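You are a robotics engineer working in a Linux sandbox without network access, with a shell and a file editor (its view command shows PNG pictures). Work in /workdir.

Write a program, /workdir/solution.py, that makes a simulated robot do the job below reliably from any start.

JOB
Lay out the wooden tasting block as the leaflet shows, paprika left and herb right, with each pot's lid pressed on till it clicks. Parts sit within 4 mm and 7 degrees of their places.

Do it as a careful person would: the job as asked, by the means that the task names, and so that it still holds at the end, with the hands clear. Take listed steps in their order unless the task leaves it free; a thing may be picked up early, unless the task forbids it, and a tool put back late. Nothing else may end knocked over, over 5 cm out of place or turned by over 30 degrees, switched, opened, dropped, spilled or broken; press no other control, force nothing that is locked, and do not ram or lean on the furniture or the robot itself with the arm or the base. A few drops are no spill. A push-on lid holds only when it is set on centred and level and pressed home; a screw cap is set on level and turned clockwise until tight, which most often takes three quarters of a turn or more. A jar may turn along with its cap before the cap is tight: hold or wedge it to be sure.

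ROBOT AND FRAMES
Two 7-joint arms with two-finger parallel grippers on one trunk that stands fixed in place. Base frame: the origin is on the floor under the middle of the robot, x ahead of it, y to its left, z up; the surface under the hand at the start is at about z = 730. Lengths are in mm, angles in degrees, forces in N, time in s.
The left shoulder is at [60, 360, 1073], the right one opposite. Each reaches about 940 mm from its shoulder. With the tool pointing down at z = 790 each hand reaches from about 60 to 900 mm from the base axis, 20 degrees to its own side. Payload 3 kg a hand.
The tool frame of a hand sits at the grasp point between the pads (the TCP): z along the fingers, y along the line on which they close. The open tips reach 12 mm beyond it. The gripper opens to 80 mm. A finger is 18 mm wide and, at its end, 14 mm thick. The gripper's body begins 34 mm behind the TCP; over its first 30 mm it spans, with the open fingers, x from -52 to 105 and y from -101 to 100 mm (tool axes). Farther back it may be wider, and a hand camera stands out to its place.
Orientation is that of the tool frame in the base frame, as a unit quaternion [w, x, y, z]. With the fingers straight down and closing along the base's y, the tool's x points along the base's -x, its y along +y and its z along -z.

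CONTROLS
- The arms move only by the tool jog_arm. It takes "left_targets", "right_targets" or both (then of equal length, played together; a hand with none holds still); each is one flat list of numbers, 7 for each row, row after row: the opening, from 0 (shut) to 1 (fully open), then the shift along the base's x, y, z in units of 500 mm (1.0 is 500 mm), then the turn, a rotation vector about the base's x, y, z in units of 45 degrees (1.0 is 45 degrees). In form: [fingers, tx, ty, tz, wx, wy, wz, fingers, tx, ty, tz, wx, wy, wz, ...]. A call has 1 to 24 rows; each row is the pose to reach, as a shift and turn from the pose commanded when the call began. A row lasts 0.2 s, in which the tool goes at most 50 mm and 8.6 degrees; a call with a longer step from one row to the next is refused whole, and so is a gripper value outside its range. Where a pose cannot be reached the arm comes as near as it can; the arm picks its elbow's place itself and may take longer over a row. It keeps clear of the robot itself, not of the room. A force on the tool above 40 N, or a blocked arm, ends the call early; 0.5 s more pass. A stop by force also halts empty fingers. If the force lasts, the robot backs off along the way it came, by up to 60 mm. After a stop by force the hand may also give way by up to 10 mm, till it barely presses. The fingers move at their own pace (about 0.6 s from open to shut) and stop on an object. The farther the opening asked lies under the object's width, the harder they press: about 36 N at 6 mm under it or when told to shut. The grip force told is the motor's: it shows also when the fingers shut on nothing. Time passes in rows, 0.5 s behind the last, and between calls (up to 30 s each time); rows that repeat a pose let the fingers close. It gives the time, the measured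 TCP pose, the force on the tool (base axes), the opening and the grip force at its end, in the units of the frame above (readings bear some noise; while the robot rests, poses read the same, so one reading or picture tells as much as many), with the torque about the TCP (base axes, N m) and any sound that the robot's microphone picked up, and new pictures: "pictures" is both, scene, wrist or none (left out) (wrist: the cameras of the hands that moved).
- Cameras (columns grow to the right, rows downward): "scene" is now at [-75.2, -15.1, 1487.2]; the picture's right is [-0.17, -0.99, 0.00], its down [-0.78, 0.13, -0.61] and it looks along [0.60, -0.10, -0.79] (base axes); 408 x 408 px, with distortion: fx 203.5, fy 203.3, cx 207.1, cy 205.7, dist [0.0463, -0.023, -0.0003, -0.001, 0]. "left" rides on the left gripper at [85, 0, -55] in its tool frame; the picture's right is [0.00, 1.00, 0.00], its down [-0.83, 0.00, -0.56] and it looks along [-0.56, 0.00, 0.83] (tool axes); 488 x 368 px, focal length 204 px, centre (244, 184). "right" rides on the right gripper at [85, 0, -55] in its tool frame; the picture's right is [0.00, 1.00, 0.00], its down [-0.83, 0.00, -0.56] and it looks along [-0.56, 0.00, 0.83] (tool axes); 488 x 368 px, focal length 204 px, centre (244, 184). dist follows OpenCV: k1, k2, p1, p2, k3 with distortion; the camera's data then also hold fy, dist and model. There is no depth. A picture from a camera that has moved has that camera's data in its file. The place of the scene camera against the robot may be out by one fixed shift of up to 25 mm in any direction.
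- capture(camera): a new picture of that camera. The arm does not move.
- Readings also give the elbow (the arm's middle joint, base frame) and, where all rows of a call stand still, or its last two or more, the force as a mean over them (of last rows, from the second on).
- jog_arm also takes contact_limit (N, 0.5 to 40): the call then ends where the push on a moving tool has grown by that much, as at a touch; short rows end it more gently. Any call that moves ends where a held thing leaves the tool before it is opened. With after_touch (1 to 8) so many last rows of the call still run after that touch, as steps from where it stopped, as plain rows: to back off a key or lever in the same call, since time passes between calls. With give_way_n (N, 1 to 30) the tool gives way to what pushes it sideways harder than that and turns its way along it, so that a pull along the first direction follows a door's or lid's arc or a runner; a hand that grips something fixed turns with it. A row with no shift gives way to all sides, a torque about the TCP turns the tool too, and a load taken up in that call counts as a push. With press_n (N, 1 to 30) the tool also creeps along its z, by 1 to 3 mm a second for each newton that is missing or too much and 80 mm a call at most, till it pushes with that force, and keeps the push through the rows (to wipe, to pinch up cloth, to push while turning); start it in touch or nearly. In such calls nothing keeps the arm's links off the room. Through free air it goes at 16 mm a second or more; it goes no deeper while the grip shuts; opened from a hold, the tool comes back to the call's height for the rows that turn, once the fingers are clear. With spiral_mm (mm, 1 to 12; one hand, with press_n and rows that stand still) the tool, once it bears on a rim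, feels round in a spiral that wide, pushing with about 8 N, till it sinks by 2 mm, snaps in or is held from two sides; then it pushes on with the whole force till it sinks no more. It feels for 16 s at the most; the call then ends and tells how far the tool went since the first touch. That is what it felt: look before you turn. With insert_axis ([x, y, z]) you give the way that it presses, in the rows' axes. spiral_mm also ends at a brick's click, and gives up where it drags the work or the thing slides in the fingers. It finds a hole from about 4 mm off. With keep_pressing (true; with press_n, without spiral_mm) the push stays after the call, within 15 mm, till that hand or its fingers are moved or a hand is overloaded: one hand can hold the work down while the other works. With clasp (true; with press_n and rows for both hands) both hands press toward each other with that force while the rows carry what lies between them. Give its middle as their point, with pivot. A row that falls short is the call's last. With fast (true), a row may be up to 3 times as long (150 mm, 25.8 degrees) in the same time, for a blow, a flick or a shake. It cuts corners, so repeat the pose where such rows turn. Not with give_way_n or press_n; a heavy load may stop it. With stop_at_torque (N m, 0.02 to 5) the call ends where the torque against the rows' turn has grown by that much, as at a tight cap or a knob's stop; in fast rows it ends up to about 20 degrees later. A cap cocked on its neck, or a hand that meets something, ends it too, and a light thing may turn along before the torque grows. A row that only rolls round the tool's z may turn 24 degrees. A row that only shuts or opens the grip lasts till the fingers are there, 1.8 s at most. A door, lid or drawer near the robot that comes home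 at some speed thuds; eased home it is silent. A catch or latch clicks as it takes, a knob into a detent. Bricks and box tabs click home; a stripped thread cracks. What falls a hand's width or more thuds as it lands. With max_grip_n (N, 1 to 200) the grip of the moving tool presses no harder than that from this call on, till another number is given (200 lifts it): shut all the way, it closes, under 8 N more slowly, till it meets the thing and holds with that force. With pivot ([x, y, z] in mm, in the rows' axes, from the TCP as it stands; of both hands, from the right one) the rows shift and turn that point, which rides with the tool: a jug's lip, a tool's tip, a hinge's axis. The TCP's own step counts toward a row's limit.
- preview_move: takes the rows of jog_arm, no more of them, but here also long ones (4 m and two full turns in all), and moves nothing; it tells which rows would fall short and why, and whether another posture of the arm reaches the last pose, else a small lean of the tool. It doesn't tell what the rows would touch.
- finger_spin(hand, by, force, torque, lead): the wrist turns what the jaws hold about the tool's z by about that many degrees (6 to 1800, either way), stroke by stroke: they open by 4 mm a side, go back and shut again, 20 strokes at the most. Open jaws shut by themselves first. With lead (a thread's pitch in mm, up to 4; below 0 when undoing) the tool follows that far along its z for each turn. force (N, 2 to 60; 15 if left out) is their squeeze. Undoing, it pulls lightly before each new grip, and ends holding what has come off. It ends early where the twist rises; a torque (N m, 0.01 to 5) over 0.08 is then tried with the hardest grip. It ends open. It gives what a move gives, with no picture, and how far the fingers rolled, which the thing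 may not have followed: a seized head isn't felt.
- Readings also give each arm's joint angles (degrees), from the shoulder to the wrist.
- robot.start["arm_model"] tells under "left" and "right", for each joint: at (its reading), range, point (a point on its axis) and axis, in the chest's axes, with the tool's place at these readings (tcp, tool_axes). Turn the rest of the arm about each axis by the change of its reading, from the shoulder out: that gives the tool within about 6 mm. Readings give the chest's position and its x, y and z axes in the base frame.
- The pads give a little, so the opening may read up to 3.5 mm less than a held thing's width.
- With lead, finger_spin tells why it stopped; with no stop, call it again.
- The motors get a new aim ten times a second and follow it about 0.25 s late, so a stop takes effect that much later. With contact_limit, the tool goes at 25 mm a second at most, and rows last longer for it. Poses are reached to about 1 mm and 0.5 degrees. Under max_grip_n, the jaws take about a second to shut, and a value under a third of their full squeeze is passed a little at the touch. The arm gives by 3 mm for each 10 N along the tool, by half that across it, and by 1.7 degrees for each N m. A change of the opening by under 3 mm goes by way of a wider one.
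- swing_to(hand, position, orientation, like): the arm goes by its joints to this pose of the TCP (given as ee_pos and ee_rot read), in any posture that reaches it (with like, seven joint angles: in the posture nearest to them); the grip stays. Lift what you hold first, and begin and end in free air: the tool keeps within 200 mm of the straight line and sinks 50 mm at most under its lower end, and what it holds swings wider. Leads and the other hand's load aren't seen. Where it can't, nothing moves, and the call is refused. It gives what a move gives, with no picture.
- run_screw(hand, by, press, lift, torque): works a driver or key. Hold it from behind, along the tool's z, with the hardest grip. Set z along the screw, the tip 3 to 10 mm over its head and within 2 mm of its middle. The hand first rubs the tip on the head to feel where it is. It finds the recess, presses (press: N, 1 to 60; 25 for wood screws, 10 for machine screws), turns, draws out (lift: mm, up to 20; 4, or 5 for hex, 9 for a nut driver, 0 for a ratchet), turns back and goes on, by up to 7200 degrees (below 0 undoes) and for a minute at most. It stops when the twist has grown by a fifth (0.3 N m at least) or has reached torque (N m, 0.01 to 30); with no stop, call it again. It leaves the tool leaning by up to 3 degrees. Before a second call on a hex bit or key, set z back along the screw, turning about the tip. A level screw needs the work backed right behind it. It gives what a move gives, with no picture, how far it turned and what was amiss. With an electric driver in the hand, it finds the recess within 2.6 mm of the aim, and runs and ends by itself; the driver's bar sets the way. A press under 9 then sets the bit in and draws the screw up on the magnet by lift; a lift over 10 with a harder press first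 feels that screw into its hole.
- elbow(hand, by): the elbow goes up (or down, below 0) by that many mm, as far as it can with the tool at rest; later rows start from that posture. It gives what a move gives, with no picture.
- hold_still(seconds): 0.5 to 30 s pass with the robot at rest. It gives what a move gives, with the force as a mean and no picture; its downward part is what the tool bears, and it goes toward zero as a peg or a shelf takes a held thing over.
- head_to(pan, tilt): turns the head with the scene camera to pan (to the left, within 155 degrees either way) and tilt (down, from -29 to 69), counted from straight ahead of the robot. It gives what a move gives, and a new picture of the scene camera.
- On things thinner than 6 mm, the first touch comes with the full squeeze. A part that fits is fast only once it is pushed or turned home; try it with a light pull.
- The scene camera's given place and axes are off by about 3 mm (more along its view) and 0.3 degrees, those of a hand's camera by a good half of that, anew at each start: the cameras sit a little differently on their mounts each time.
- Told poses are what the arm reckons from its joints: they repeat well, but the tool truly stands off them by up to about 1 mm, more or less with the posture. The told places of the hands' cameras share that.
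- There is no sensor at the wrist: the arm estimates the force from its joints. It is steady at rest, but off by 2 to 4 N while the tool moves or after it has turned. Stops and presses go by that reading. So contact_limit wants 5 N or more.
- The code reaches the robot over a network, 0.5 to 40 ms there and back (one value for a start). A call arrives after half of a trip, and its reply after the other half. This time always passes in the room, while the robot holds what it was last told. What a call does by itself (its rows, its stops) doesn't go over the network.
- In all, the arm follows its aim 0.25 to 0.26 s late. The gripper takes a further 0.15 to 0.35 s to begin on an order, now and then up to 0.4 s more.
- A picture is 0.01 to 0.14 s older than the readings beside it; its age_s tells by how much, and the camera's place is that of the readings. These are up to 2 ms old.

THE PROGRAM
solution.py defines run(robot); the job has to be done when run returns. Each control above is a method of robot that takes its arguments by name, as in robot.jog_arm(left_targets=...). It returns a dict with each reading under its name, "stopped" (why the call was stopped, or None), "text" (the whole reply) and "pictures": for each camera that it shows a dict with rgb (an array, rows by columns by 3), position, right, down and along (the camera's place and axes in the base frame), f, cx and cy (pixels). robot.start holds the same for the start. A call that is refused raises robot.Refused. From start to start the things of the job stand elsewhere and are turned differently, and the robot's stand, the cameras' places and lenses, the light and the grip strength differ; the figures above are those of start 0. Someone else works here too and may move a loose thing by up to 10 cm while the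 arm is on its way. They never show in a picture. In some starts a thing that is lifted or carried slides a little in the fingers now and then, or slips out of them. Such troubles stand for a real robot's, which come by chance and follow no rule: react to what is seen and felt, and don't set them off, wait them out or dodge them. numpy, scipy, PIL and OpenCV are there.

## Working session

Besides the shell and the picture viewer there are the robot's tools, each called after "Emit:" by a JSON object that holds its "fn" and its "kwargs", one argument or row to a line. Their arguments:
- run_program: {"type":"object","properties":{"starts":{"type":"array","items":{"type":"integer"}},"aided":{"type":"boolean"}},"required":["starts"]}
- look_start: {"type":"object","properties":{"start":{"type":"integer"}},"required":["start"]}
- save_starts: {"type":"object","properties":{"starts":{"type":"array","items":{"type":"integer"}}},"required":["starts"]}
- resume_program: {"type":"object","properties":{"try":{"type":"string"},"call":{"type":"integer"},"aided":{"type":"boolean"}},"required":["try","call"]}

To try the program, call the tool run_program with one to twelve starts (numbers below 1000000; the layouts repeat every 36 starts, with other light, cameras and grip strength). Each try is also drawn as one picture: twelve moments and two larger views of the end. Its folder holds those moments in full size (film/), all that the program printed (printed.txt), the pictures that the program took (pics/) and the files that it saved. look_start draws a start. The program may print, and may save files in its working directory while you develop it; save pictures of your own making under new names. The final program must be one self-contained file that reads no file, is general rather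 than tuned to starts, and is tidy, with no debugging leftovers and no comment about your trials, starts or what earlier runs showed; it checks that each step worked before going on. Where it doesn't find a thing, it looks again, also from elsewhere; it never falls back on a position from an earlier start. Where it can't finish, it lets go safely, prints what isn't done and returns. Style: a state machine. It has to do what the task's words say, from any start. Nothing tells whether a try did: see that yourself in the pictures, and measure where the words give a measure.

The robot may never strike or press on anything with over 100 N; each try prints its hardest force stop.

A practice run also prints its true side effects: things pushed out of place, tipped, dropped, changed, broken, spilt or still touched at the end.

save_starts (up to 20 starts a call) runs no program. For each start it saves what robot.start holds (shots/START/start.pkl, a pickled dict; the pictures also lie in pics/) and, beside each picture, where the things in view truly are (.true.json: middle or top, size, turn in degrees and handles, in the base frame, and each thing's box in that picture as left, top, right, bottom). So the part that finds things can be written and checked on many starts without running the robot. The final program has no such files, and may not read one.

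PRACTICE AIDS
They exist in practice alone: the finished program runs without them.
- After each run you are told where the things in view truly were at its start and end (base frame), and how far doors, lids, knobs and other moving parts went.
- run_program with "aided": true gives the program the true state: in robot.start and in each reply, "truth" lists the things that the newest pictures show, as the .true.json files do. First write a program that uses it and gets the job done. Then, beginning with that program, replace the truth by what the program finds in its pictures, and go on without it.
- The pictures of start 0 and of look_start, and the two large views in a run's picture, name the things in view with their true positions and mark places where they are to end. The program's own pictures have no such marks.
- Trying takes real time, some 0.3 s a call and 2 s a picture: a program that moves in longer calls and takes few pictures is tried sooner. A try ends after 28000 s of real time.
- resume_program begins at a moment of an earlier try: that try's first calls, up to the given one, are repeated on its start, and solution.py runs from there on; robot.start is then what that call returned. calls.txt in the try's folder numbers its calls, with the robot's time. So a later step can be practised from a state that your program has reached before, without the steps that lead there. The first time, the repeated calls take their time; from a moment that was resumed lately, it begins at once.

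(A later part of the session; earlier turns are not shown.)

View /workdir/tmp/lastv.png

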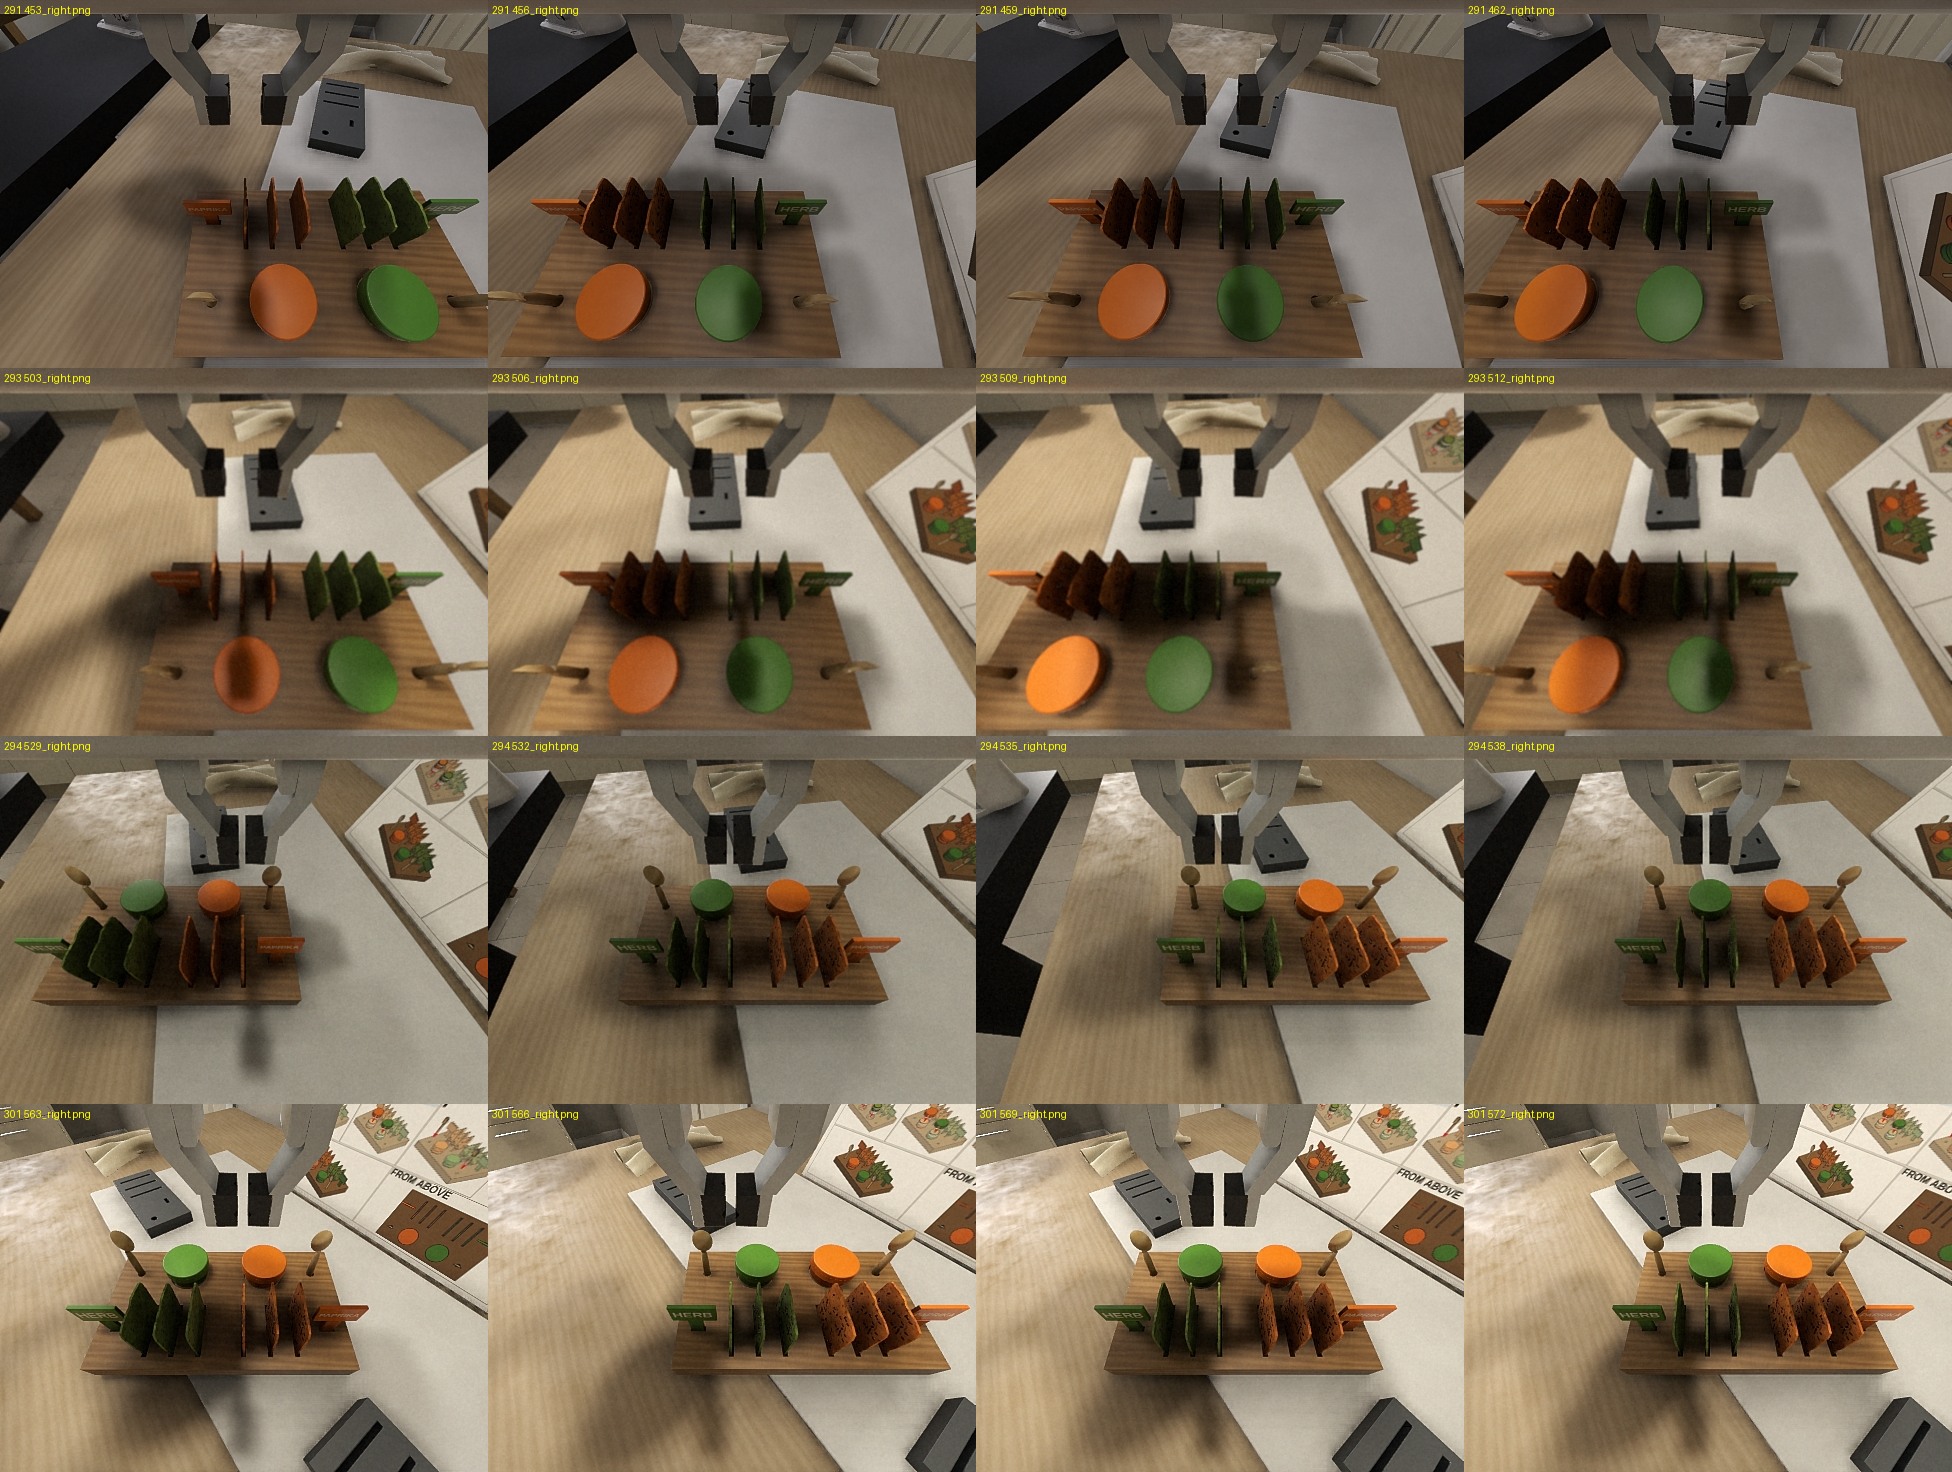

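```bash
cd /workdir; cat tmp/mk.sh; ls -la src; grep -n "yaw_of" -r src tmp/dev.py tmp/rv.py solution.py; sed -n 1,420p solution.py
```

```text
cd /workdir && python3 tmp/build.py src/a_geometry.py src/b_motion.py src/d_vision.py src/e_scene.py src/c_plan.py src/f_job.py $1 && python3 -c "import solution" && wc -l solution.py; rm -rf /workdir/__pycache__
total 124
drwxr-xr-x 2 agent agent  4096 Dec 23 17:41 .
drwxr-xr-x 8 agent agent  4096 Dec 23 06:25 ..
-rw-r--r-- 1 agent agent 13462 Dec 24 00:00 a_geometry.py
-rw-r--r-- 1 agent agent  9077 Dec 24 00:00 b_motion.py
-rw-r--r-- 1 agent agent 17508 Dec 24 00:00 c_plan.py
-rw-r--r-- 1 agent agent 24630 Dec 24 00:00 d_vision.py
-rw-r--r-- 1 agent agent 14336 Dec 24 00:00 e_scene.py
-rw-r--r-- 1 agent agent 24141 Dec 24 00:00 f_job.py
src/a_geometry.py:77:def yaw_of(pose):
tmp/dev.py:8:    return '(%.1f %.1f %.1f y%.1f l%.1f)' % (*p[:3, 3], yaw_of(p), lean_of(p))
tmp/dev.py:56:        note('    fit', thing, len(views), 'n%d s%.2f l%.2f d%.2f a%.2f' % (r[0].count, r[0].support, r[0].last_support, r[0].doubt, r[1]), 'move %.1f %.1f %.2f' % (d[0, 3], d[1, 3], yaw_of(d)), fmt(r[0].pose))
solution.py:77:def yaw_of(pose):
"""Lay out the cracker tasting block as its leaflet shows.

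Lengths are in mm and angles in degrees. A pose is a 4 x 4 matrix. A part's frame has its origin in the
middle of its foot; the frame of the block or of a holder has it in the middle of the top face, with x to
the right and y to the back as the leaflet draws them.
"""
from collections import Counter
from copy import copy
from dataclasses import dataclass, field, replace
from enum import Enum, auto
from itertools import product

import cv2
import numpy as np
from scipy.ndimage import gaussian_filter1d, maximum_filter, maximum_filter1d
from scipy.spatial.transform import Rotation

HANDS = ("left", "right")
FLAVOURS = ("paprika", "herb")
UP = np.array([0, 0, 1.0])

# ---------------------------------------------------------------------------------------------- the set

TABLE_Z, BOARD_Z = 730.0, 740.0
BOARD_SIZE = (720.0, 320.0)
BLOCK_SIZE = (260.0, 150.0, 24.0)
HOLDER_SIZE = (170.0, 75.0, 20.0)
THIN, ROUND = ("cracker", "sign", "spoon"), ("pot", "lid")

# Openings in the block's herb half (the paprika half mirrors it) and in a holder: x, y, width, length.
BLOCK_OPENINGS = {"cracker": [(22, 35, 4.6, 56.6), (48, 35, 4.6, 56.6), (74, 35, 4.6, 56.6)],
                  "sign": [(108, 35, 15.2, 5.2)], "pot": [(45, -38, 45.7, 45.7)], "spoon": [(104, -38, 9.2, 9.2)]}
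HOLDER_OPENINGS = {"cracker": [(-67, 0, 4.6, 56.6), (-39, 0, 4.6, 56.6), (-11, 0, 4.6, 56.6)],
                   "sign": [(34, 18, 15.2, 5.2)], "spoon": [(67, -18, 9.2, 9.2)]}
# How deep a part goes into the block or a holder, and a lid on to its pot.
DEPTH = {"block": 18.0, "holder": 16.0, "pot": 7.0}

# The leaflet's steps after the first, which is the block itself.
STEPS = [("cracker", "paprika"), ("cracker", "herb"), ("sign", "paprika"), ("sign", "herb"), ("pot", "paprika"),
         ("pot", "herb"), ("lid", "paprika"), ("lid", "herb"), ("spoon", "paprika"), ("spoon", "herb")]


# ---------------------------------------------------------------------------------------------- poses

def turn(axis, angle):
    pose = np.eye(4)
    pose[:3, :3] = Rotation.from_euler(axis, angle, degrees=True).as_matrix()
    return pose


def shift(x=0.0, y=0.0, z=0.0):
    pose = np.eye(4)
    pose[:3, 3] = x, y, z
    return pose


def planar(x, y, z, yaw):
    return shift(x, y, z) @ turn("z", yaw)


def inverse(pose):
    return np.linalg.inv(pose)


def apply(pose, points):
    return np.asarray(points, float) @ pose[:3, :3].T + pose[:3, 3]


def unit(vectors):
    return vectors / np.maximum(np.linalg.norm(vectors, axis=-1, keepdims=True), 1e-9)


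def wrap(angle):
    return (angle + 180.0) % 360.0 - 180.0


def yaw_of(pose):
    return np.degrees(np.arctan2(pose[1, 0], pose[0, 0]))


def rotation_between(start, end):
    return Rotation.from_matrix(end[:3, :3] @ start[:3, :3].T).as_rotvec(degrees=True)


def angle_between(start, end):
    return float(np.linalg.norm(rotation_between(start, end)))


def lean_of(pose):
    return np.degrees(np.arccos(np.clip(pose[2, 2], -1, 1)))


def distance(a, b):
    return float(np.linalg.norm(a[:3, 3] - b[:3, 3]))


def tool_pose(position, yaw=0.0, tilt=0.0, bank=0.0):
    """Fingers down, with the camera behind them when facing along yaw; tilt swings the tips ahead, bank aside."""
    return shift(*position) @ turn("ZXY", [yaw, bank, 180.0 - tilt])


def tool_angles(pose):
    yaw, bank, pitch = Rotation.from_matrix(pose[:3, :3]).as_euler("ZXY", degrees=True)
    return yaw, wrap(180.0 - pitch), bank


def box_points(low, high, spacing=5.0):
    """Points on the faces of a box."""
    axes = [np.linspace(a, b, int(np.ceil((b - a) / spacing)) + 1) for a, b in zip(low, high)]
    grid = np.stack(np.meshgrid(*axes, indexing="ij"), -1).reshape(-1, 3)
    return grid[(np.isclose(grid, low) | np.isclose(grid, high)).any(1)]


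def cylinder_points(radius, low, high, spacing=4.0):
    angles = np.linspace(0, 2 * np.pi, max(8, int(2 * np.pi * radius / spacing)), endpoint=False)
    ring = np.c_[np.cos(angles), np.sin(angles), np.zeros_like(angles)] * radius
    return np.vstack([ring + [0, 0, z] for z in np.linspace(low, high, int((high - low) / spacing) + 2)])


def slab_box(size):
    return (-size[0] / 2, -size[1] / 2, -size[2]), (size[0] / 2, size[1] / 2, 0)


# Each kind of thing as boxes (low and high corner) that enclose it, as a slimmer shape that pictures show,
# and as the points that a hand must keep clear of.
HEIGHT = {"cracker": 67.0, "sign": 64.0, "spoon": 82.0, "pot": 38.0, "lid": 11.5}
RADIUS = {"pot": 21.8, "lid": 25.3}
BOXES = {"board": [], "block": [slab_box(BLOCK_SIZE)], "holder": [slab_box(HOLDER_SIZE)],
         "cracker": [((-1.6, -27, 0), (1.6, 27, 67))],
         "sign": [((-7, -2, 0), (7, 2, 40)), ((-21, -2, 40), (21, 2, 64))],
         "spoon": [((-4, -4, 0), (4, 4, 58)), ((-10.5, -4, 60), (10.5, 3, 76)), ((-4, -4, 76), (4, 0, 82))],
         "pot": [((-20, -20, 0), (20, 20, 38))], "lid": [((-24, -24, 0), (24, 24, 12))]}
SHAPES = {"cracker": [((-1.4, -23, 0.5), (1.4, 23, 5)), ((-1.4, -26.5, 5), (1.4, 26.5, 62)),
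                      ((-1.4, -23, 62), (1.4, 23, 66.5))],
          "sign": BOXES["sign"],
          "spoon": [((-3.2, -3.2, 0), (3.2, 3.2, 58)), ((-9, -2.5, 58), (9, 2.5, 77)), ((-5, -2, 77), (5, 2, 82))]}
# The leaflet leans behind the board: its pose in the board's frame, and its box.
LEAFLET = shift(0, 174, -10) @ turn("x", 63.3), (-215, 0, 0), (215, 300, 0)
POINTS = {"board": apply(LEAFLET[0], box_points(*LEAFLET[1:], 10.0)),
          "pot": cylinder_points(22, 0, 38), "lid": cylinder_points(25.5, 0, 12),
          **{kind: box_points(*BOXES[kind][0], 7.0) for kind in ("block", "holder")},
          **{kind: np.vstack([box_points(*box, 4.0) for box in BOXES[kind]]) for kind in THIN}}


def overturned(kind):
    """A part's pose when it is turned end for end, in the frame that it had before."""
    return shift(z=HEIGHT[kind]) @ turn("x" if kind == "cracker" else "y", 180)


# ---------------------------------------------------------------------------------------------- the arms

def gripper_boxes(opening):
    """The hand as boxes in the tool frame: low corners, high corners, and how many of them are fingers."""
    half = opening / 2
    fingers = [((-9.5, half, -8), (9.5, half + 14.5, 12)), ((-10, half + 6, -12), (10, half + 17.5, -8)),
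               ((-11, half + 8, -17), (11, half + 21, -12)), ((-13, half + 9, -34), (13, half + 27, -17))]
    fingers += [((a[0], -b[1], a[2]), (b[0], -a[1], b[2])) for a, b in fingers]
    body = [((-19, -102, -52), (19, 102, -34)), ((-31, -105, -125), (31, 105, -50)),
            ((72, -19, -86), (108, 19, -46)), ((25, -9, -102), (80, 9, -64)), ((-54, -19, -88), (-28, 19, -42)),
            ((-75, -75, -270), (75, 75, -115))]
    low, high = np.array(fingers + body, float).transpose(1, 0, 2)
    return low, high, len(fingers)


def gripper_points(opening):
    low, high, count = gripper_boxes(opening)
    return np.vstack([box_points(*box, 6.0 if i < count else 15.0) for i, box in enumerate(zip(low, high))])


def box_gaps(points, low, high):
    """The distance from each box to the nearest point."""
    if not len(points):
        return np.full(len(low), np.inf)
    outside = np.maximum(low[:, None] - points, points - high[:, None])
    return (np.linalg.norm(np.maximum(outside, 0), axis=2) + np.minimum(outside.max(2), 0)).min(1)


def gripper_gaps(pose, opening, points, floor=-np.inf):
    """The room that the fingers and the body of a hand leave to the points, and the body to the floor."""
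    low, high, count = gripper_boxes(opening)
    local = apply(inverse(pose), points)
    gaps = box_gaps(local[(np.abs(local[:, :2]) < 140).all(1) & (local[:, 2] < 45)], low, high)
    up = pose[2, :3]
    lowest = pose[2, 3] + np.minimum(low * up, high * up).sum(1)
    return gaps[:count].min(), min(gaps[count:].min(), lowest[count:].min() - floor)


class Kinematics:
    """One arm's joints. Postures keep the elbow swung inward, away from the walls and shelves."""

    SWIVEL = 22.0

    def __init__(self, model, chest):
        self.rest = np.array(model["at"], float)
        self.limits = np.array(model["range"], float)
        self.points = apply(chest, model["point"])
        self.axes = unit(np.array(model["axis"], float) @ chest[:3, :3].T)
        self.tool = shift(*apply(chest, model["tcp"]))
        self.tool[:3, :3] = chest[:3, :3] @ Rotation.from_matrix(np.array(model["tool_axes"]).T).as_matrix()
        self.shoulder = self.points[0]
        self.inward = -np.sign(self.shoulder[1])
        self.solved = {}
        wrist = self.points[4] - self.tool[:3, 3]
        self.wrist_back = -wrist @ self.tool[:3, 2]
        self.wrist_aside = np.sqrt(wrist @ wrist - self.wrist_back ** 2)
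        self.span = np.linalg.norm(self.points[3] - self.shoulder) + np.linalg.norm(self.points[4] - self.points[3])

    def spare_reach(self, pose):
        """How far the arm is from being fully stretched at this pose."""
        direction = pose[:3, 2]
        home = self.shoulder - pose[:3, 3] + self.wrist_back * direction
        return self.span - np.linalg.norm(home - self.wrist_aside * unit(home - (home @ direction) * direction))

    def drawn_in(self, pose):
        """A pose, moved toward the shoulder as far as it takes to reach it with a bent elbow."""
        return shift(*unit(self.shoulder - pose[:3, 3])[:2] * 1.2 * max(0.0, 20 - self.spare_reach(pose))) @ pose

    def forward(self, joints):
        """The tool's pose, and each joint's point and axis."""
        turns = Rotation.from_rotvec(self.axes * (joints - self.rest)[:, None], degrees=True).as_matrix()
        chain, link = np.eye(4), np.eye(4)
        points, axes = np.empty((7, 3)), np.empty((7, 3))
        for i, (point, rotation) in enumerate(zip(self.points, turns)):
            points[i], axes[i] = chain[:3, :3] @ point + chain[:3, 3], chain[:3, :3] @ self.axes[i]
            link[:3, :3], link[:3, 3] = rotation, point - rotation @ point
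            chain = chain @ link
        return chain @ self.tool, points, axes

    def elbow_axes(self, wrist):
        along = unit(wrist - self.shoulder)
        side = unit(np.cross([0, 0, 1.0], along))
        return side * self.inward, np.cross(along, side)

    def swivel(self, joints):
        _, points, _ = self.forward(joints)
        side, up = self.elbow_axes(points[4])
        return np.degrees(np.arctan2((points[3] - self.shoulder) @ side, (points[3] - self.shoulder) @ up))

    def solve(self, pose):
        """Joint angles for a pose, or None where it is out of reach."""
        key = tuple(np.round(np.r_[pose[:3, 3], 100 * pose[:3, 2]]))
        if key not in self.solved:
            self.solved[key] = self.aim(pose[:3, 3], pose[:3, 2])
        if self.solved[key] is None:
            return None
        joints = self.solved[key].copy()
        reached, _, axes = self.forward(joints)
        middle = self.limits[6].mean()
        joints[6] = middle + wrap(joints[6] + rotation_between(reached, pose) @ axes[6] - middle)
        return joints

    def aim(self, position, direction):
        """The first six joints bring the fingers to a position and direction; the last only rolls them."""
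        ahead = position - self.shoulder
        bearing = np.degrees(np.arctan2(ahead[1] * self.inward, ahead[0]))
        joints = np.array([bearing + 35, 40, -40, 100, 25, 55, 0], float)
        swivel = np.radians(self.SWIVEL)
        for _ in range(40):
            pose, points, axes = self.forward(joints)
            side, up = self.elbow_axes(points[4])
            normal = side * np.cos(swivel) - up * np.sin(swivel)
            error = np.r_[(position - pose[:3, 3]) / 300, direction - pose[:3, 2],
                          (self.shoulder - points[3]) @ normal / 300]
            if np.abs(error).max() < 5e-4:
                return joints if joints[3] > 30 else None
            share = (points[3] - self.shoulder) @ (points[4] - self.shoulder) / np.sum((points[4] - self.shoulder) ** 2)
            moves = np.cross(axes, points[3] - points) * (np.arange(7) < 3)[:, None]
            moves -= share * np.cross(axes, points[4] - points) * (np.arange(7) < 4)[:, None]
            jacobian = np.c_[np.cross(axes, pose[:3, 3] - points) / 300, np.cross(axes, pose[:3, 2]),
                             moves @ normal / 300][:6].T
            step = np.degrees(np.linalg.solve(jacobian.T @ jacobian + 1e-5 * np.eye(6), jacobian.T @ error))
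            joints[:6] += step * min(1.0, 20.0 / np.abs(step).max())
        return None

    def slack(self, joints):
        return np.minimum(joints - self.limits[:, 0], self.limits[:, 1] - joints).min()

    def wrist_gap(self, pose, points):
        """The room that the wrist's housing, a drum round the sixth axis, leaves to the points."""
        _, centres, axes = self.forward(self.solve(pose))
        offsets = points - centres[4]
        return np.linalg.norm(offsets - np.outer((offsets @ axes[5]).clip(-90, 10), axes[5]), axis=1).min() - 54

    def strain(self, pose):
        """What a pose costs: nothing when it is easy, more near a limit, infinity when out of reach."""
        joints = self.solve(pose) if self.spare_reach(pose) > 3 else None
        if joints is None:
            return np.inf
        slack = self.slack(joints)
        if slack < 10 or joints[3] < 39:
            return np.inf
        return max(0.0, 25 - slack) * 0.6 + max(0.0, 58 - joints[3]) * 0.8


# ---------------------------------------------------------------------------------------------- moving

PARKING = {"left": (400.0, 500.0, 910.0), "right": (400.0, -500.0, 910.0)}


class Setback(Exception):
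    """A step did not work out as planned."""


class Refusal(Setback):
    """The robot refused a call, and nothing moved."""


class Body:
    """The robot and its newest readings."""

    def __init__(self, robot):
        self.robot = robot
        self.reading = robot.start
        self.clicks = 0
        chest = shift(*robot.start["chest position"])
        chest[:3, :3] = Rotation.from_matrix(np.array(robot.start["chest axes"]).T).as_matrix()
        self.arms = {name: Arm(self, name, Kinematics(robot.start["arm_model"][name], chest)) for name in HANDS}

    def call(self, control, **arguments):
        try:
            reply = getattr(self.robot, control)(**arguments)
        except self.robot.Refused as refusal:
            raise Refusal(f"{control} was refused: {refusal}") from refusal
        self.reading = {**self.reading, **reply}
        self.clicks += "snap" in str(reply.get("heard"))
        return reply


class Arm:
    """An arm with its hand. The bias corrects the places that it tells, the mount those of its camera."""

    TRAVEL_Z = 910.0

    def __init__(self, body, name, kinematics):
        self.body, self.name, self.kinematics = body, name, kinematics
        self.bias, self.mount = np.eye(4), np.eye(4)
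        self.asked_opening = 80.0
        self.aim = self.pose
        self.parking = tool_pose(PARKING[name])

    @property
    def pose(self):
        w, x, y, z = self.body.reading[self.name + "_ee_rot"]
        pose = shift(*self.body.reading[self.name + "_ee_pos"])
        pose[:3, :3] = Rotation.from_quat([x, y, z, w]).as_matrix()
        return self.bias @ pose

    @property
    def joints(self):
        return np.array(self.body.reading[self.name + "_joint angles"], float)

    @property
    def opening(self):
        return self.body.reading[self.name + "_opening"]

    @property
    def parked(self):
        return distance(self.pose, self.parking) < 10

    def correct(self, bias, mount):
        self.bias, self.aim, self.mount = bias @ self.bias, bias @ self.aim, self.mount @ mount

    def jog(self, poses, **options):
        """Pass through the poses, one a row, in one call. Rows count from the pose last asked for."""
        start, rows = self.aim, []
        for pose in poses:
            rows += [self.asked_opening / 80, *(pose[:3, 3] - start[:3, 3]) / 500, *rotation_between(start, pose) / 45]
        reply = self.body.call("jog_arm", **{self.name + "_targets": [float(v) for v in rows]}, **options)
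        if "on the row's line" in (reply["stopped"] or ""):
            along = unit(poses[-1][:3, 3] - start[:3, 3])
            self.aim = shift(*along * (along @ (self.pose[:3, 3] - start[:3, 3]))) @ start
        else:
            self.aim = self.pose if reply["stopped"] or "press_n" in options else poses[-1]
        return reply

    def line(self, goal, step=25.0, **options):
        """Go straight to a nearby pose; the reply tells whether the move was stopped."""
        start = self.aim
        spin = rotation_between(start, goal)
        count = min(23, int(max(distance(start, goal) / step, np.linalg.norm(spin) / 6)) + 1)
        poses = []
        for share in np.linspace(0, 1, count + 1)[1:]:
            pose = shift(*(start[:3, 3] + share * (goal[:3, 3] - start[:3, 3])))
            pose[:3, :3] = Rotation.from_rotvec(share * spin, degrees=True).as_matrix() @ start[:3, :3]
            poses.append(pose)
        return self.jog(poses + poses[-1:], **options)

    def go(self, goal, step=25.0, **options):
        """Go straight to a nearby pose through free air."""
        for _ in range(2):
            reply = self.line(goal, step, **options)
            if reply["stopped"]:
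                raise Setback(f"the {self.name} hand was stopped: {reply['stopped']}")
            if distance(self.pose, goal) < 3:
                return
            self.aim = self.pose
        raise Setback(f"the {self.name} hand fell short")

    def touch(self, goal, force, step=2.5):
        """Go down to a pose, and a little beyond, till the hand bears on something; gives the height left."""
        reply = self.line(shift(z=-6 - 0.4 * (force - 8)) @ goal, step, contact_limit=force)
        if "left the tool" in (reply["stopped"] or ""):
            raise Setback(f"the {self.name} hand lost its hold")
        return self.pose[2, 3] - goal[2, 3]

    def ease_off(self):
        """Stop pressing on whatever keeps the fingertips short of their aim."""
        short = (inverse(self.pose) @ self.aim)[2, 3]
        if short > 1:
            self.line(self.aim @ shift(z=-short))

    def rise(self, height, step=20.0):
        if self.aim[2, 3] < height - 3:
            self.go(shift(z=height - self.aim[2, 3]) @ self.aim, step)

    def set_opening(self, opening, **options):
        self.asked_opening = opening
        return self.jog([self.aim], **options)

    def swing(self, joints, pose=None):
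```

```bash
cd /workdir; sed -n 421,900p solution.py
```

```text
        pose = self.kinematics.forward(joints)[0] if pose is None else pose
        x, y, z, w = Rotation.from_matrix(pose[:3, :3]).as_quat()
        reply = self.body.call("swing_to", hand=self.name, position=(inverse(self.bias) @ pose)[:3, 3].tolist(),
                               orientation=[float(v) for v in (w, x, y, z)], like=[float(v) for v in joints])
        self.aim = self.pose if reply["stopped"] else pose
        if reply["stopped"]:
            raise Setback(f"the {self.name} arm was stopped: {reply['stopped']}")

    def unfold(self):
        """From any posture to one with the elbow ahead and inward, which all later moves keep."""
        x, y, z = self.aim[:3, 3]
        if abs(y) > 510:
            self.go(shift(480 - x, 300 * np.sign(y) - y, max(0.0, 960 - z)) @ self.aim)
        self.swing(np.array([15.0 if self.name == "right" else 0.0, 12, 0, 104, 0, 64, 15]))
        self.swing(self.kinematics.solve(self.pose), self.pose)

    def route(self, goal):
        """Poses on the straight way to the goal and their joint angles, turning the way that takes least effort."""
        joints = self.kinematics.solve(goal)
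        if joints is None:
            raise Setback(f"the {self.name} hand cannot reach that far")
        first, last = (np.r_[pose[:3, 3], tool_angles(pose)] for pose in (self.pose, goal))
        ways = []
        for extra in (0, 360, -360):
            keys = np.linspace(first, last + [0, 0, 0, extra, 0, 0], 9)[1:-1]
            poses = [self.kinematics.drawn_in(tool_pose(key[:3], *key[3:])) for key in keys]
            ways.append([(pose, self.kinematics.solve(pose)) for pose in poses] + [(goal, joints)])
        return min(ways, key=self.effort)

    def effort(self, way):
        return np.abs(np.diff([self.joints] + [joints for _, joints in way if joints is not None], axis=0)).sum()

    def keeps_to(self, way):
        """Whether one swing to the end of a way stays close to all of it."""
        end = way[-1][1]
        for share, (pose, _) in zip(np.linspace(0, 1, len(way) + 1)[1:], way[:-1]):
            passed = self.kinematics.forward(self.joints + share * (end - self.joints))[0]
            if distance(passed, pose) > 45 or passed[2, 3] < pose[2, 3] - 10 or passed[:3, 2] @ pose[:3, 2] < 0.99:
                return False
        return True

    def follow(self, way):
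        while way:
            stops = [i for i, (_, joints) in enumerate(way[:-1])
                     if joints is not None and self.kinematics.slack(joints) > 4 and joints[3] > 45] + [len(way) - 1]
            stop = max((i for i in stops if self.keeps_to(way[:i + 1])), default=stops[0])
            self.swing(way[stop][1], way[stop][0])
            way = way[stop + 1:]

    def travel(self, goal):
        """Up to a height that clears everything, then across to the goal, which lies at least that high.
        The arm comes to rest there, since a picture is a little older than the pose that is told with it."""
        self.rise(self.TRAVEL_Z)
        try:
            self.follow(self.route(goal))
        except Refusal:
            self.unfold()
            self.follow(self.route(goal))
        self.body.call("hold_still", seconds=0.5)

    def above(self, pose):
        return shift(z=max(0.0, self.TRAVEL_Z - pose[2, 3])) @ pose

    def vantages(self, target, height=925.0):
        """Three poses at one point, as nearly over a target as the arm reaches, that see it from three sides."""
        ahead = target[:2, 3] - self.kinematics.shoulder[:2]
        bearing = np.degrees(np.arctan2(ahead[1], ahead[0]))
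        for back in range(15, 600, 15):
            x, y = target[:2, 3] - back * unit(ahead)
            poses = [tool_pose((x, y, height), bearing + side) for side in (-65, 0, 65)]
            if all(self.kinematics.strain(pose) < 8 for pose in poses):
                return poses
        raise Setback(f"the {self.name} hand cannot look there")


# ---------------------------------------------------------------------------------------------- pictures

GREY, BLUE, NOT_WOOD = np.full(3, 1 / 3), np.array([0, 0, 1.0]), np.array([-0.3, 0, 1.0])
NOT_FLAVOUR = {"paprika": np.array([-0.75, 1.0, 0]), "herb": np.array([1.0, -0.7, 0])}


@dataclass
class Edges:
    """Points on a thing's edges, in its frame. Each has the directions along and across the edge, the normal of
    a face that must be turned to the camera for it to show, and a mix of colours that rises across it."""
    points: np.ndarray
    along: np.ndarray
    across: np.ndarray
    facing: np.ndarray
    mix: np.ndarray

    def __post_init__(self):
        for name, values in vars(self).items():
            setattr(self, name, np.broadcast_to(values, self.points.shape))

    def __add__(self, other):
        return Edges(*map(np.vstack, zip(vars(self).values(), vars(other).values())))

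    def __getitem__(self, chosen):
        return Edges(*(values[chosen] for values in vars(self).values()))

    def moved(self, pose):
        directions = (values @ pose[:3, :3].T for values in (self.along, self.across, self.facing))
        return Edges(apply(pose, self.points), *directions, self.mix)


def circle(x, y, z, diameter, mix=GREY):
    angles = np.linspace(0, 2 * np.pi, int(np.clip(1.1 * diameter, 16, 44)), endpoint=False)
    outward = np.c_[np.cos(angles), np.sin(angles), np.zeros_like(angles)]
    return Edges(outward * diameter / 2 + [x, y, z], np.cross(UP, outward), outward, UP, mix)


def rectangle(x, y, width, length, spacing, mix=GREY):
    points, outward = [], []
    for normal, depth, breadth in ((np.array([1.0, 0, 0]), width, length), (np.array([0, 1.0, 0]), length, width)):
        count = int((breadth - 3) / spacing) + 1
        for side in (normal, -normal):
            for offset in (np.arange(count) - (count - 1) / 2) * spacing:
                points.append(np.array([x, y, 0]) + side * depth / 2 + np.cross(UP, side) * offset)
                outward.append(side)
    return Edges(np.array(points), np.cross(UP, outward), np.array(outward), UP, mix)


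@dataclass
class Looks:
    """How a thing shows: the edges on its top that give it away, more that help to measure it, and the
    turn after which its top looks the same."""
    top: Edges
    edges: Edges
    symmetry: float


def slab_looks(size, openings, mix, symmetry):
    """Dark openings, and an outline: the top's where the wall is turned away, the foot's where the wall shows."""
    top = rectangle(0, 0, *size[:2], 5, mix)
    foot = top.moved(shift(z=-size[2]))
    outline = replace(top, facing=-top.across) + replace(foot, facing=foot.across)
    holes = [circle(x, y, 0, width) if width == length else rectangle(x, y, width, length, 5 if length > 20 else 2)
             for x, y, width, length in openings]
    rims = [replace(hole, facing=0.2 * UP - hole.across) if width > 20 else hole
            for hole, (_, _, width, _) in zip(holes, openings)]
    return Looks(sum(holes, top), sum(rims, outline), symmetry)


def pot_looks():
    """The dip inside its white rim, and the coloured band round the wall."""
    dip, upper, lower = circle(0, 0, 38, 39.5, BLUE), circle(0, 0, 28, 43.6, BLUE), circle(0, 0, 18, 43.6, BLUE)
    band = replace(upper, across=UP, facing=upper.across) + replace(lower, across=-UP, facing=lower.across)
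    return Looks(dip, dip + band, 0)


def lid_looks(mix):
    """The top edge where the wall is turned away, and the foot where the wall shows."""
    top, foot = circle(0, 0, 11.5, 50, mix), circle(0, 0, 0, 51, mix)
    return Looks(top, replace(top, facing=-top.across) + replace(foot, facing=foot.across), 0)


def cracker_looks(mix):
    """The long edges of its top, each where the face below it is turned away or seen edge-on."""
    top = rectangle(0, 0, 2.8, 44, 2, mix).moved(shift(z=65.5))
    return Looks(top, replace(top, facing=0.08 * UP - top.across)[top.across[:, 0] != 0], 180)


LOOKS = {
    ("board", None): Looks(*[rectangle(0, 0, *BOARD_SIZE, 12, -NOT_WOOD)] * 2, 180),
    ("block", None): slab_looks(BLOCK_SIZE, [(side * x, *rest) for x, *rest in sum(BLOCK_OPENINGS.values(), [])
                                             for side in (-1, 1)], NOT_WOOD, 360),
    ("holder", None): slab_looks(HOLDER_SIZE, sum(HOLDER_OPENINGS.values(), []), GREY, 360),
    **{("pot", flavour): pot_looks() for flavour in FLAVOURS},
    **{("lid", flavour): lid_looks(NOT_FLAVOUR[flavour]) for flavour in FLAVOURS},
    **{("cracker", flavour): cracker_looks(NOT_FLAVOUR[flavour]) for flavour in FLAVOURS},
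}


def nudge(values):
    """A shift and a turn, given as six numbers, as a pose."""
    pose = shift(*values[:3])
    pose[:3, :3] = Rotation.from_rotvec(values[3:6], degrees=True).as_matrix()
    return pose


def tint_distances(rgb):
    """For each tint, how many pixels it is from anywhere in the picture to the nearest pixel of that tint.
    The bluest of the pale pixels are the board's, and give the picture's colour cast."""
    colours = cv2.GaussianBlur(rgb, (0, 0), 0.6) + 10
    level, ratios = colours.mean(2), np.log(colours[..., [0, 2]] / colours[..., 1:2])
    white = (level > 60) & (colours.max(2) < 250) & (np.abs(ratios[..., 0] - 0.04) < 0.14) & (ratios[..., 1] > -0.26)
    cast, bright = 0.0, 255.0
    if white.any():
        blueness = ratios[white] @ [-1, 1]
        cast = np.median(ratios[white][blueness >= np.percentile(blueness, 70)], 0)
        bright = np.percentile(level[white], 90)
    red, blue = np.moveaxis(ratios - cast, -1, 0)
    neutral = (np.abs(red) < 0.12) & (np.abs(blue) < 0.16)
    paprika = (red > 0.3) & (blue < -0.35) & (red - 0.35 * blue > 0.55)
    masks = {"paprika": paprika, "herb": (red < 0.05) & (red + blue < -0.3),
             "wood": (red > 0.08) & (blue < -0.15) & ~paprika,
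             "dark": neutral & (level < 0.6 * bright), "white": neutral & (level > 0.35 * bright)}
    return {tint: cv2.distanceTransform((~mask).astype(np.uint8), cv2.DIST_L2, 3) for tint, mask in masks.items()}


class View:
    """A picture of a hand's camera. A solid is a box that hides things: its pose, low corner and high corner."""

    def __init__(self, picture, arm, solids):
        self.rgb = picture["rgb"].astype(np.float32)
        self.tints = tint_distances(self.rgb)
        self.focal, self.centre = picture["f"], np.array([picture["cx"], picture["cy"]]) - 0.5
        axes = Rotation.from_matrix(np.c_[picture["right"], picture["down"], picture["along"]])
        self.pose = arm.bias @ nudge(np.r_[picture["position"], axes.as_rotvec(degrees=True)]) @ arm.mount
        self.arm, self.solids = arm, solids

    @property
    def eye(self):
        return self.pose[:3, 3]

    def remounted(self, mount, bias=np.eye(4)):
        view = copy(self)
        view.pose = bias @ self.pose @ mount
        return view

    def project(self, points):
        local = (points - self.eye) @ self.pose[:3, :3]
        return local[..., :2] / np.maximum(local[..., 2:], 1e-3) * self.focal + self.centre

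    def sample(self, pixels):
        """The colours at a grid of pixel positions."""
        return cv2.remap(self.rgb, pixels.astype(np.float32), None, cv2.INTER_CUBIC, borderMode=cv2.BORDER_REPLICATE)

    def tint_gaps(self, points, tint):
        """How far, in mm across the line of sight, each point is from anything of this tint."""
        height, width = self.rgb.shape[:2]
        pixels = np.round(self.project(points)).astype(int)
        gaps = self.tints[tint][pixels[..., 1].clip(0, height - 1), pixels[..., 0].clip(0, width - 1)]
        return gaps * ((points - self.eye) @ self.pose[:3, 2]) / self.focal

    def first_hits(self, rays, solids):
        """How many times its own length each ray goes from the eye till it enters a solid."""
        hits = np.full(len(rays), np.inf)
        for pose, low, high in solids:
            eye, local = apply(inverse(pose), self.eye), rays @ pose[:3, :3] + 1e-9
            a, b = (low - eye) / local, (high - eye) / local
            enters, leaves = np.minimum(a, b).max(1), np.maximum(a, b).min(1)
            hits = np.where((enters <= leaves) & (leaves >= 0), np.minimum(hits, enters), hits)
        return hits

    def depths(self, solids):
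        """A picture of how far along the line of sight the nearest solid is."""
        height, width = self.rgb.shape[:2]
        pixels = np.stack(np.meshgrid(np.arange(0.5, width, 2), np.arange(0.5, height, 2)), -1)
        rays = np.dstack([(pixels - self.centre) / self.focal, np.ones(pixels.shape[:2])]) @ self.pose[:3, :3].T
        hits = self.first_hits(rays.reshape(-1, 3), solids).reshape(pixels.shape[:2])
        return cv2.resize(hits.astype(np.float32), (width, height), interpolation=cv2.INTER_NEAREST)

    def sees(self, points, solids=()):
        pixels = self.project(points)
        seen = ((pixels > 4) & (pixels < np.array(self.rgb.shape[1::-1]) - 5)).all(1)
        seen[seen] = self.first_hits(points[seen] - self.eye, [*self.solids, *solids]) > 1
        return seen

    def showing(self, edges, solids):
        return ((edges.facing * unit(self.eye - edges.points)).sum(1) > 0.03) & self.sees(edges.points, solids)

    def trace(self, edges, reach):
        """Look across each edge point, in quarters of a pixel out to reach: where it lies, the direction across,
        and how clearly the colours step up at each place (1 is just clear)."""
        pixels = self.project(edges.points)
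        along = unit(self.project(edges.points + 0.1 * edges.along) - pixels)
        normals = along[:, ::-1] * [1, -1]
        normals *= np.sign(((self.project(edges.points + 0.1 * edges.across) - pixels) * normals).sum(1))[:, None]
        lines = pixels[:, None] + np.arange(-reach - 4, reach + 4.1, 0.25)[:, None] * normals[:, None]
        colours = sum(self.sample(lines + side * along[:, None]) for side in (-1, 0, 1)) / 3
        profiles = (colours * edges.mix[:, None]).sum(2)
        steps = gaussian_filter1d(profiles, 2.5, order=1) - 0.7 * gaussian_filter1d(profiles, 7, order=1).clip(0)
        level = gaussian_filter1d(colours.mean(2), 12)
        return pixels, normals, (4 * steps / (0.8 + 0.02 * level))[:, 16:-16]


@dataclass
class Fit:
    """A thing's pose as the pictures show it. Of the edge points that should show, so many (count) and such
    a share (support) were found, and such a share in the last view; doubt is the uncertainty of its place."""
    pose: np.ndarray
    mount: np.ndarray
    count: int = 0
    support: float = 0.0
    last_support: float = 0.0
    doubt: float = np.inf


class Sighting:
    """The edges of a thing that some views should show, traced in their pictures."""

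    def __init__(self, looks, pose, views, solids, reach):
        self.pose, self.views = pose, views
        edges = looks.edges.moved(pose)
        showing = [view.showing(edges, solids) for view in views]
        self.points = [looks.edges.points[chosen] for chosen in showing]
        traces = [view.trace(edges[chosen], reach) for view, chosen in zip(views, showing) if chosen.any()]
        nothing = np.zeros((0, 2)), np.zeros((0, 2)), np.zeros((0, int(8 * reach) + 1))
        self.pixels, self.normals, self.steps = map(np.vstack, zip(nothing, *traces))

    def slopes(self, count):
        """How far each point goes across its edge as the thing (six numbers) and the camera (six more) move."""
        columns = []
        for step in np.eye(12)[:count] * 1e-3:
            pixels = np.vstack([view.remounted(nudge(step[6:])).project(apply(self.pose @ nudge(step), points))
                                for view, points in zip(self.views, self.points)])
            columns.append(((pixels - self.pixels) * self.normals).sum(1) / 1e-3)
        return np.stack(columns, 1)

    def peaks(self):
        """For each point, how far away the clearest step lies, and whether it is clear."""
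        rows, places = np.arange(len(self.steps)), self.steps[:, 1:-1].argmax(1) + 1
        before, peak, after = (self.steps[rows, places + step] for step in (-1, 0, 1))
        places = places + 0.5 * np.clip((before - after) / (before - 2 * peak + after - 1e-9), -1, 1)
        return (places - self.steps.shape[1] // 2) / 4, peak >= np.maximum(np.maximum(before, after), 1)


def align(looks, pose, views, solids):
    """Of all poses within some millimetres and degrees, the one at which most edges are met."""
    sighting = Sighting(looks, pose, views, solids, 16)
    shifts, yaws = np.linspace(-9, 9, 25), np.linspace(-3, 3, 13) if looks.symmetry else [0.0]
    moves = np.stack(np.meshgrid(shifts, shifts, 0, 0, 0, yaws), -1).reshape(-1, 6).astype(np.float32)
    scores = -0.05 * (moves[:, :2] ** 2).sum(1) - 0.3 * moves[:, 5] ** 2
    for slopes, steps in zip(sighting.slopes(6).astype(np.float32), sighting.steps):
        worth = np.r_[0, np.log(maximum_filter1d(steps, 3).clip(0.7, 8) / 0.7), 0]
        scores += worth.take((moves @ slopes * 4 + len(worth) / 2).astype(int), mode="clip")
    return pose @ nudge(moves[scores.argmax()])


ON_LEVEL = (6.0, 6.0, 0.01, 0.01, 0.01, 3.0)
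MOUNT_PLAY = (1.5, 1.5, 3.0, 0.25, 0.25, 0.25)


def fit(looks, pose, views, solids=(), freedom=ON_LEVEL, reaches=(2, 1.5, 1.5)):
    """Move a pose until the thing's edges lie on those in the views. The freedom tells how far it is likely
    to be off; six more numbers let the camera move on its mount as well."""
    spread, start = np.array(freedom), align(looks, pose, views, solids)
    values = np.zeros(12)
    for reach in reaches:
        sighting = Sighting(looks, start @ nudge(values), [view.remounted(nudge(values[6:])) for view in views],
                            solids, reach)
        (misses, clear), slopes = sighting.peaks(), sighting.slopes(len(spread))
        if not clear.any():
            return Fit(pose, np.eye(4))
        for width in reach * np.array([1, 0.7, 0.5, 0.4, 0.4]):
            weights = clear / (1 + (misses / width) ** 2) ** 2
            information = slopes.T @ (slopes * weights[:, None]) + np.diag(spread ** -2.0)
            step = np.linalg.solve(information, slopes.T @ (weights * misses) - values[:len(spread)] / spread ** 2)
            values[:len(spread)] += step
            misses = misses - slopes @ step
    met = clear & (np.abs(misses) < np.maximum(0.8, 0.6 * np.linalg.norm(slopes[:, :3], axis=1)))
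    last = met[len(met) - len(sighting.points[-1]):]
    doubt = np.sqrt(np.linalg.eigvalsh(np.linalg.inv(information)[:2, :2]).max())
    return Fit(start @ nudge(values), nudge(values[6:]), met.sum(), met.mean(), last.sum() / max(len(last), 1), doubt)


def search(looks, views, foot, area, count):
    """The likeliest poses of a thing at the height foot, within an area (low and high corner), from above."""
    top = looks.top
    cell = max(2.5, np.linalg.norm(top.points[:, :2], axis=1).max() / 45)
    radius = int(np.linalg.norm(top.points[:, :2], axis=1).max() / cell) + 2
    xs, ys = (np.arange(low - radius * cell, high + radius * cell, cell) for low, high in zip(*area))
    grid = np.stack(np.meshgrid(xs, ys, foot + top.points[0, 2], indexing="ij"), -1)[:, :, 0]
    rises, seen_by = np.zeros((2, len(xs), len(ys)), np.float32), 0
    for view in views:
        seen = view.sees(grid.reshape(-1, 3)).reshape(grid.shape[:2])
        seen = cv2.erode(seen.astype(np.uint8), np.ones((3, 3), np.uint8))
        colours = cv2.GaussianBlur(view.sample(view.project(grid)), (0, 0), 0.8)
        rise = np.array(np.gradient(colours @ top.mix[0])) / (10 + colours.mean(2))
        rises += seen * rise / (np.linalg.norm(rise, axis=0) + 0.05)
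        seen_by = seen_by + seen
    rises /= np.maximum(seen_by, 1) ** 0.75
    best, best_yaw = np.full(grid.shape[:2], -np.inf), np.zeros(grid.shape[:2])
    for yaw in np.arange(0, looks.symmetry or 1, 2.5):
        edges, kernels = top.moved(turn("z", yaw)), np.zeros((2, 2 * radius + 1, 2 * radius + 1), np.float32)
        rows, columns = np.round(edges.points[:, :2] / cell).astype(int).T + radius
        np.add.at(kernels, (slice(None), rows, columns), edges.across[:, :2].T)
        scores = sum(cv2.filter2D(*pair, borderType=cv2.BORDER_CONSTANT) for pair in zip(rises, (-1, -1), kernels))
        best, best_yaw = np.maximum(best, scores), np.where(scores > best, yaw, best_yaw)
    peaks = np.argwhere(best == maximum_filter(best, 9))
    peaks = peaks[((peaks >= radius) & (peaks < np.array(best.shape) - radius)).all(1)]
    peaks = peaks[np.argsort(-best[tuple(peaks.T)])[:count]]
    return [planar(xs[i], ys[j], foot, best_yaw[i, j]) for i, j in peaks]


def box_patches(low, high, spacing):
    """Small patches that cover a box, face by face: their middles, and their normals, as long as they are large."""
    cell = (high - low) / np.maximum(1, np.round((high - low) / spacing))
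    for axis, normal in enumerate(np.eye(3) * cell.prod() / cell):
        for side, level in ((-1, low[axis]), (1, high[axis])):
            ticks = [[level] if i == axis else np.arange(low[i] + cell[i] / 2, high[i], cell[i]) for i in range(3)]
            yield np.stack(np.meshgrid(*ticks), -1).reshape(-1, 3), side * normal


def drum_patches(radius, height, spacing):
    """The same for an upright cylinder."""
    outward, levels = circle(0, 0, 0, 2 * radius).across, round(height / spacing)
    for level in (np.arange(levels) + 0.5) * height / levels:
        yield outward * radius + level * UP, outward * 2 * np.pi * radius / len(outward) * height / levels
    for middles, normal in box_patches(np.array([-radius, -radius, 0]), np.array([radius, radius, height]), spacing):
        if normal[2]:
            yield middles[np.linalg.norm(middles[:, :2], axis=1) < radius], normal


def surface(kind, spacing):
    """A part's patches, and which of them have its tint: of a pot, only the dip and the band."""
    faces = drum_patches(RADIUS[kind], HEIGHT[kind], spacing) if kind in ROUND else (
        face for box in np.array(SHAPES[kind], float) for face in box_patches(*box, spacing))
    middles, normals = map(np.vstack, zip(*(np.broadcast_arrays(*face) for face in faces)))
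    dip = (normals[:, 2] > 0) & (np.linalg.norm(middles[:, :2], axis=1) < 19.75)
    return middles - UP * HEIGHT[kind] / 2, normals, dip | (np.abs(middles[:, 2] - 23) < 5) | (kind != "pot")


def spoon_streaks(rgb):
    """How much yellower and paler each pixel is than its surroundings, as a spoon is on other wood."""
    colours, streaks = np.log(cv2.GaussianBlur(rgb, (0, 0), 1.3) + 6), 0.0
    disc = cv2.getStructuringElement(cv2.MORPH_ELLIPSE, (27, 27))
    for mix, floor in (([-1, 2, -1], -np.inf), ([0, 0.15, 0], 0.0)):
        values = colours @ np.float32(mix)
        around = cv2.medianBlur((280 * values + 20).clip(0, 255).round().astype(np.uint8), 41) / 280 - 20 / 280
        streaks += np.maximum(values - np.maximum(around, cv2.morphologyEx(values, cv2.MORPH_OPEN, disc)), floor)
    return streaks


def bowl_match(view, pose):
    """How well a spoon that is seen edge-on shows the outline of its bowl: a straight rim and a rounded back."""
    middle, across = 69 * UP, np.array([0, 1.0, 0])
    along = unit(np.cross(across, apply(inverse(pose), view.eye) - middle))
    shares = np.linspace(-0.95, 0.95, 30)
    lengths = np.tile(shares, 2) * np.linalg.norm(along * [11, 0, 14])
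    depths = np.r_[0 * shares, 4.5 * (1 - np.abs(shares) ** 2.5)] - 2.5
    outline = middle + np.outer(lengths, along) + np.outer(depths, across)
    outlines = np.array([outline + a * along + b * across for a, b in product(range(-4, 5), np.linspace(-2, 2, 17))])
    inner, outer = (view.sample(view.project(apply(pose, outlines + side * across))).clip(0) for side in (-0.4, 0.4))
    return np.linalg.norm(np.log((inner + 15) / (outer + 15)), axis=2).clip(0, 0.3).mean(1).max()


class Silhouettes:
    """Finds a part that lies any way up, as the pose in which it rests on the ground and covers most of its
    tint and least of anything else. Where solids of the same tint (alike) show, the tint tells little."""

    def __init__(self, kind, tint, views, solids, alike, ground):
        self.kind, self.views, self.ground = kind, views, ground
        self.middle = shift(z=HEIGHT[kind] / 2)
        self.depths = [view.depths([*view.solids, *solids]) for view in views]
        self.evidence = []
        for view, depths in zip(views, self.depths):
            tinted = cv2.morphologyEx((view.tints[tint] == 0).astype(np.uint8), cv2.MORPH_CLOSE, np.ones((5, 5)))
            explained = cv2.dilate((view.depths(alike) < depths + 1).astype(np.uint8), np.ones((7, 7)))
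            doubtful = 0.3 if kind in THIN else 0.1
            if tint == "wood":
                inner = cv2.erode(tinted, np.ones((7, 7)))
                doubtful = inner * np.clip(15 * spoon_streaks(view.rgb) - 0.3, -0.5, 0.8)
            worth = np.where(tinted, np.where(explained, doubtful, 1.0), -1.0)
            self.evidence.append(cv2.GaussianBlur(worth.astype(np.float32), (0, 0), 1.0))
        self.random = np.random.default_rng(0)

    def readings(self, points):
        """For each view, what it tells of a grid of points, and whether they are in sight."""
        for view, depths, evidence in zip(self.views, self.depths, self.evidence):
            pixels = view.project(points).astype(np.float32)
            seen = (points - view.eye) @ view.pose[:3, 2] < cv2.remap(depths, pixels, None, cv2.INTER_NEAREST) + 2
            yield view, cv2.remap(evidence, pixels, None, cv2.INTER_LINEAR) * seen, seen

    def rate(self, centres, turns, spacing):
        """For each pose, the evidence that the part would cover, and the size of all that it would tint."""
        middles, normals, tinted = surface(self.kind, spacing)
        axes = turns.as_matrix().transpose(0, 2, 1)
        points, normals = middles @ axes + centres[:, None], normals @ axes
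        worth = size = 0.0
        for view, evidence, seen in self.readings(points):
            rays = view.eye - points
            sizes = (normals * rays).sum(2).clip(0) / (rays ** 2).sum(2) ** 1.5
            worth = worth + (sizes * np.where(tinted, evidence, -evidence.clip(0))).sum(1)
            size = size + (sizes * seen) @ tinted
        hovering = (points[:, ::5, 2] - self.ground(points[:, ::5])).min(1)
        return worth - size * (hovering - 2).clip(0, 20) / 20, size
```

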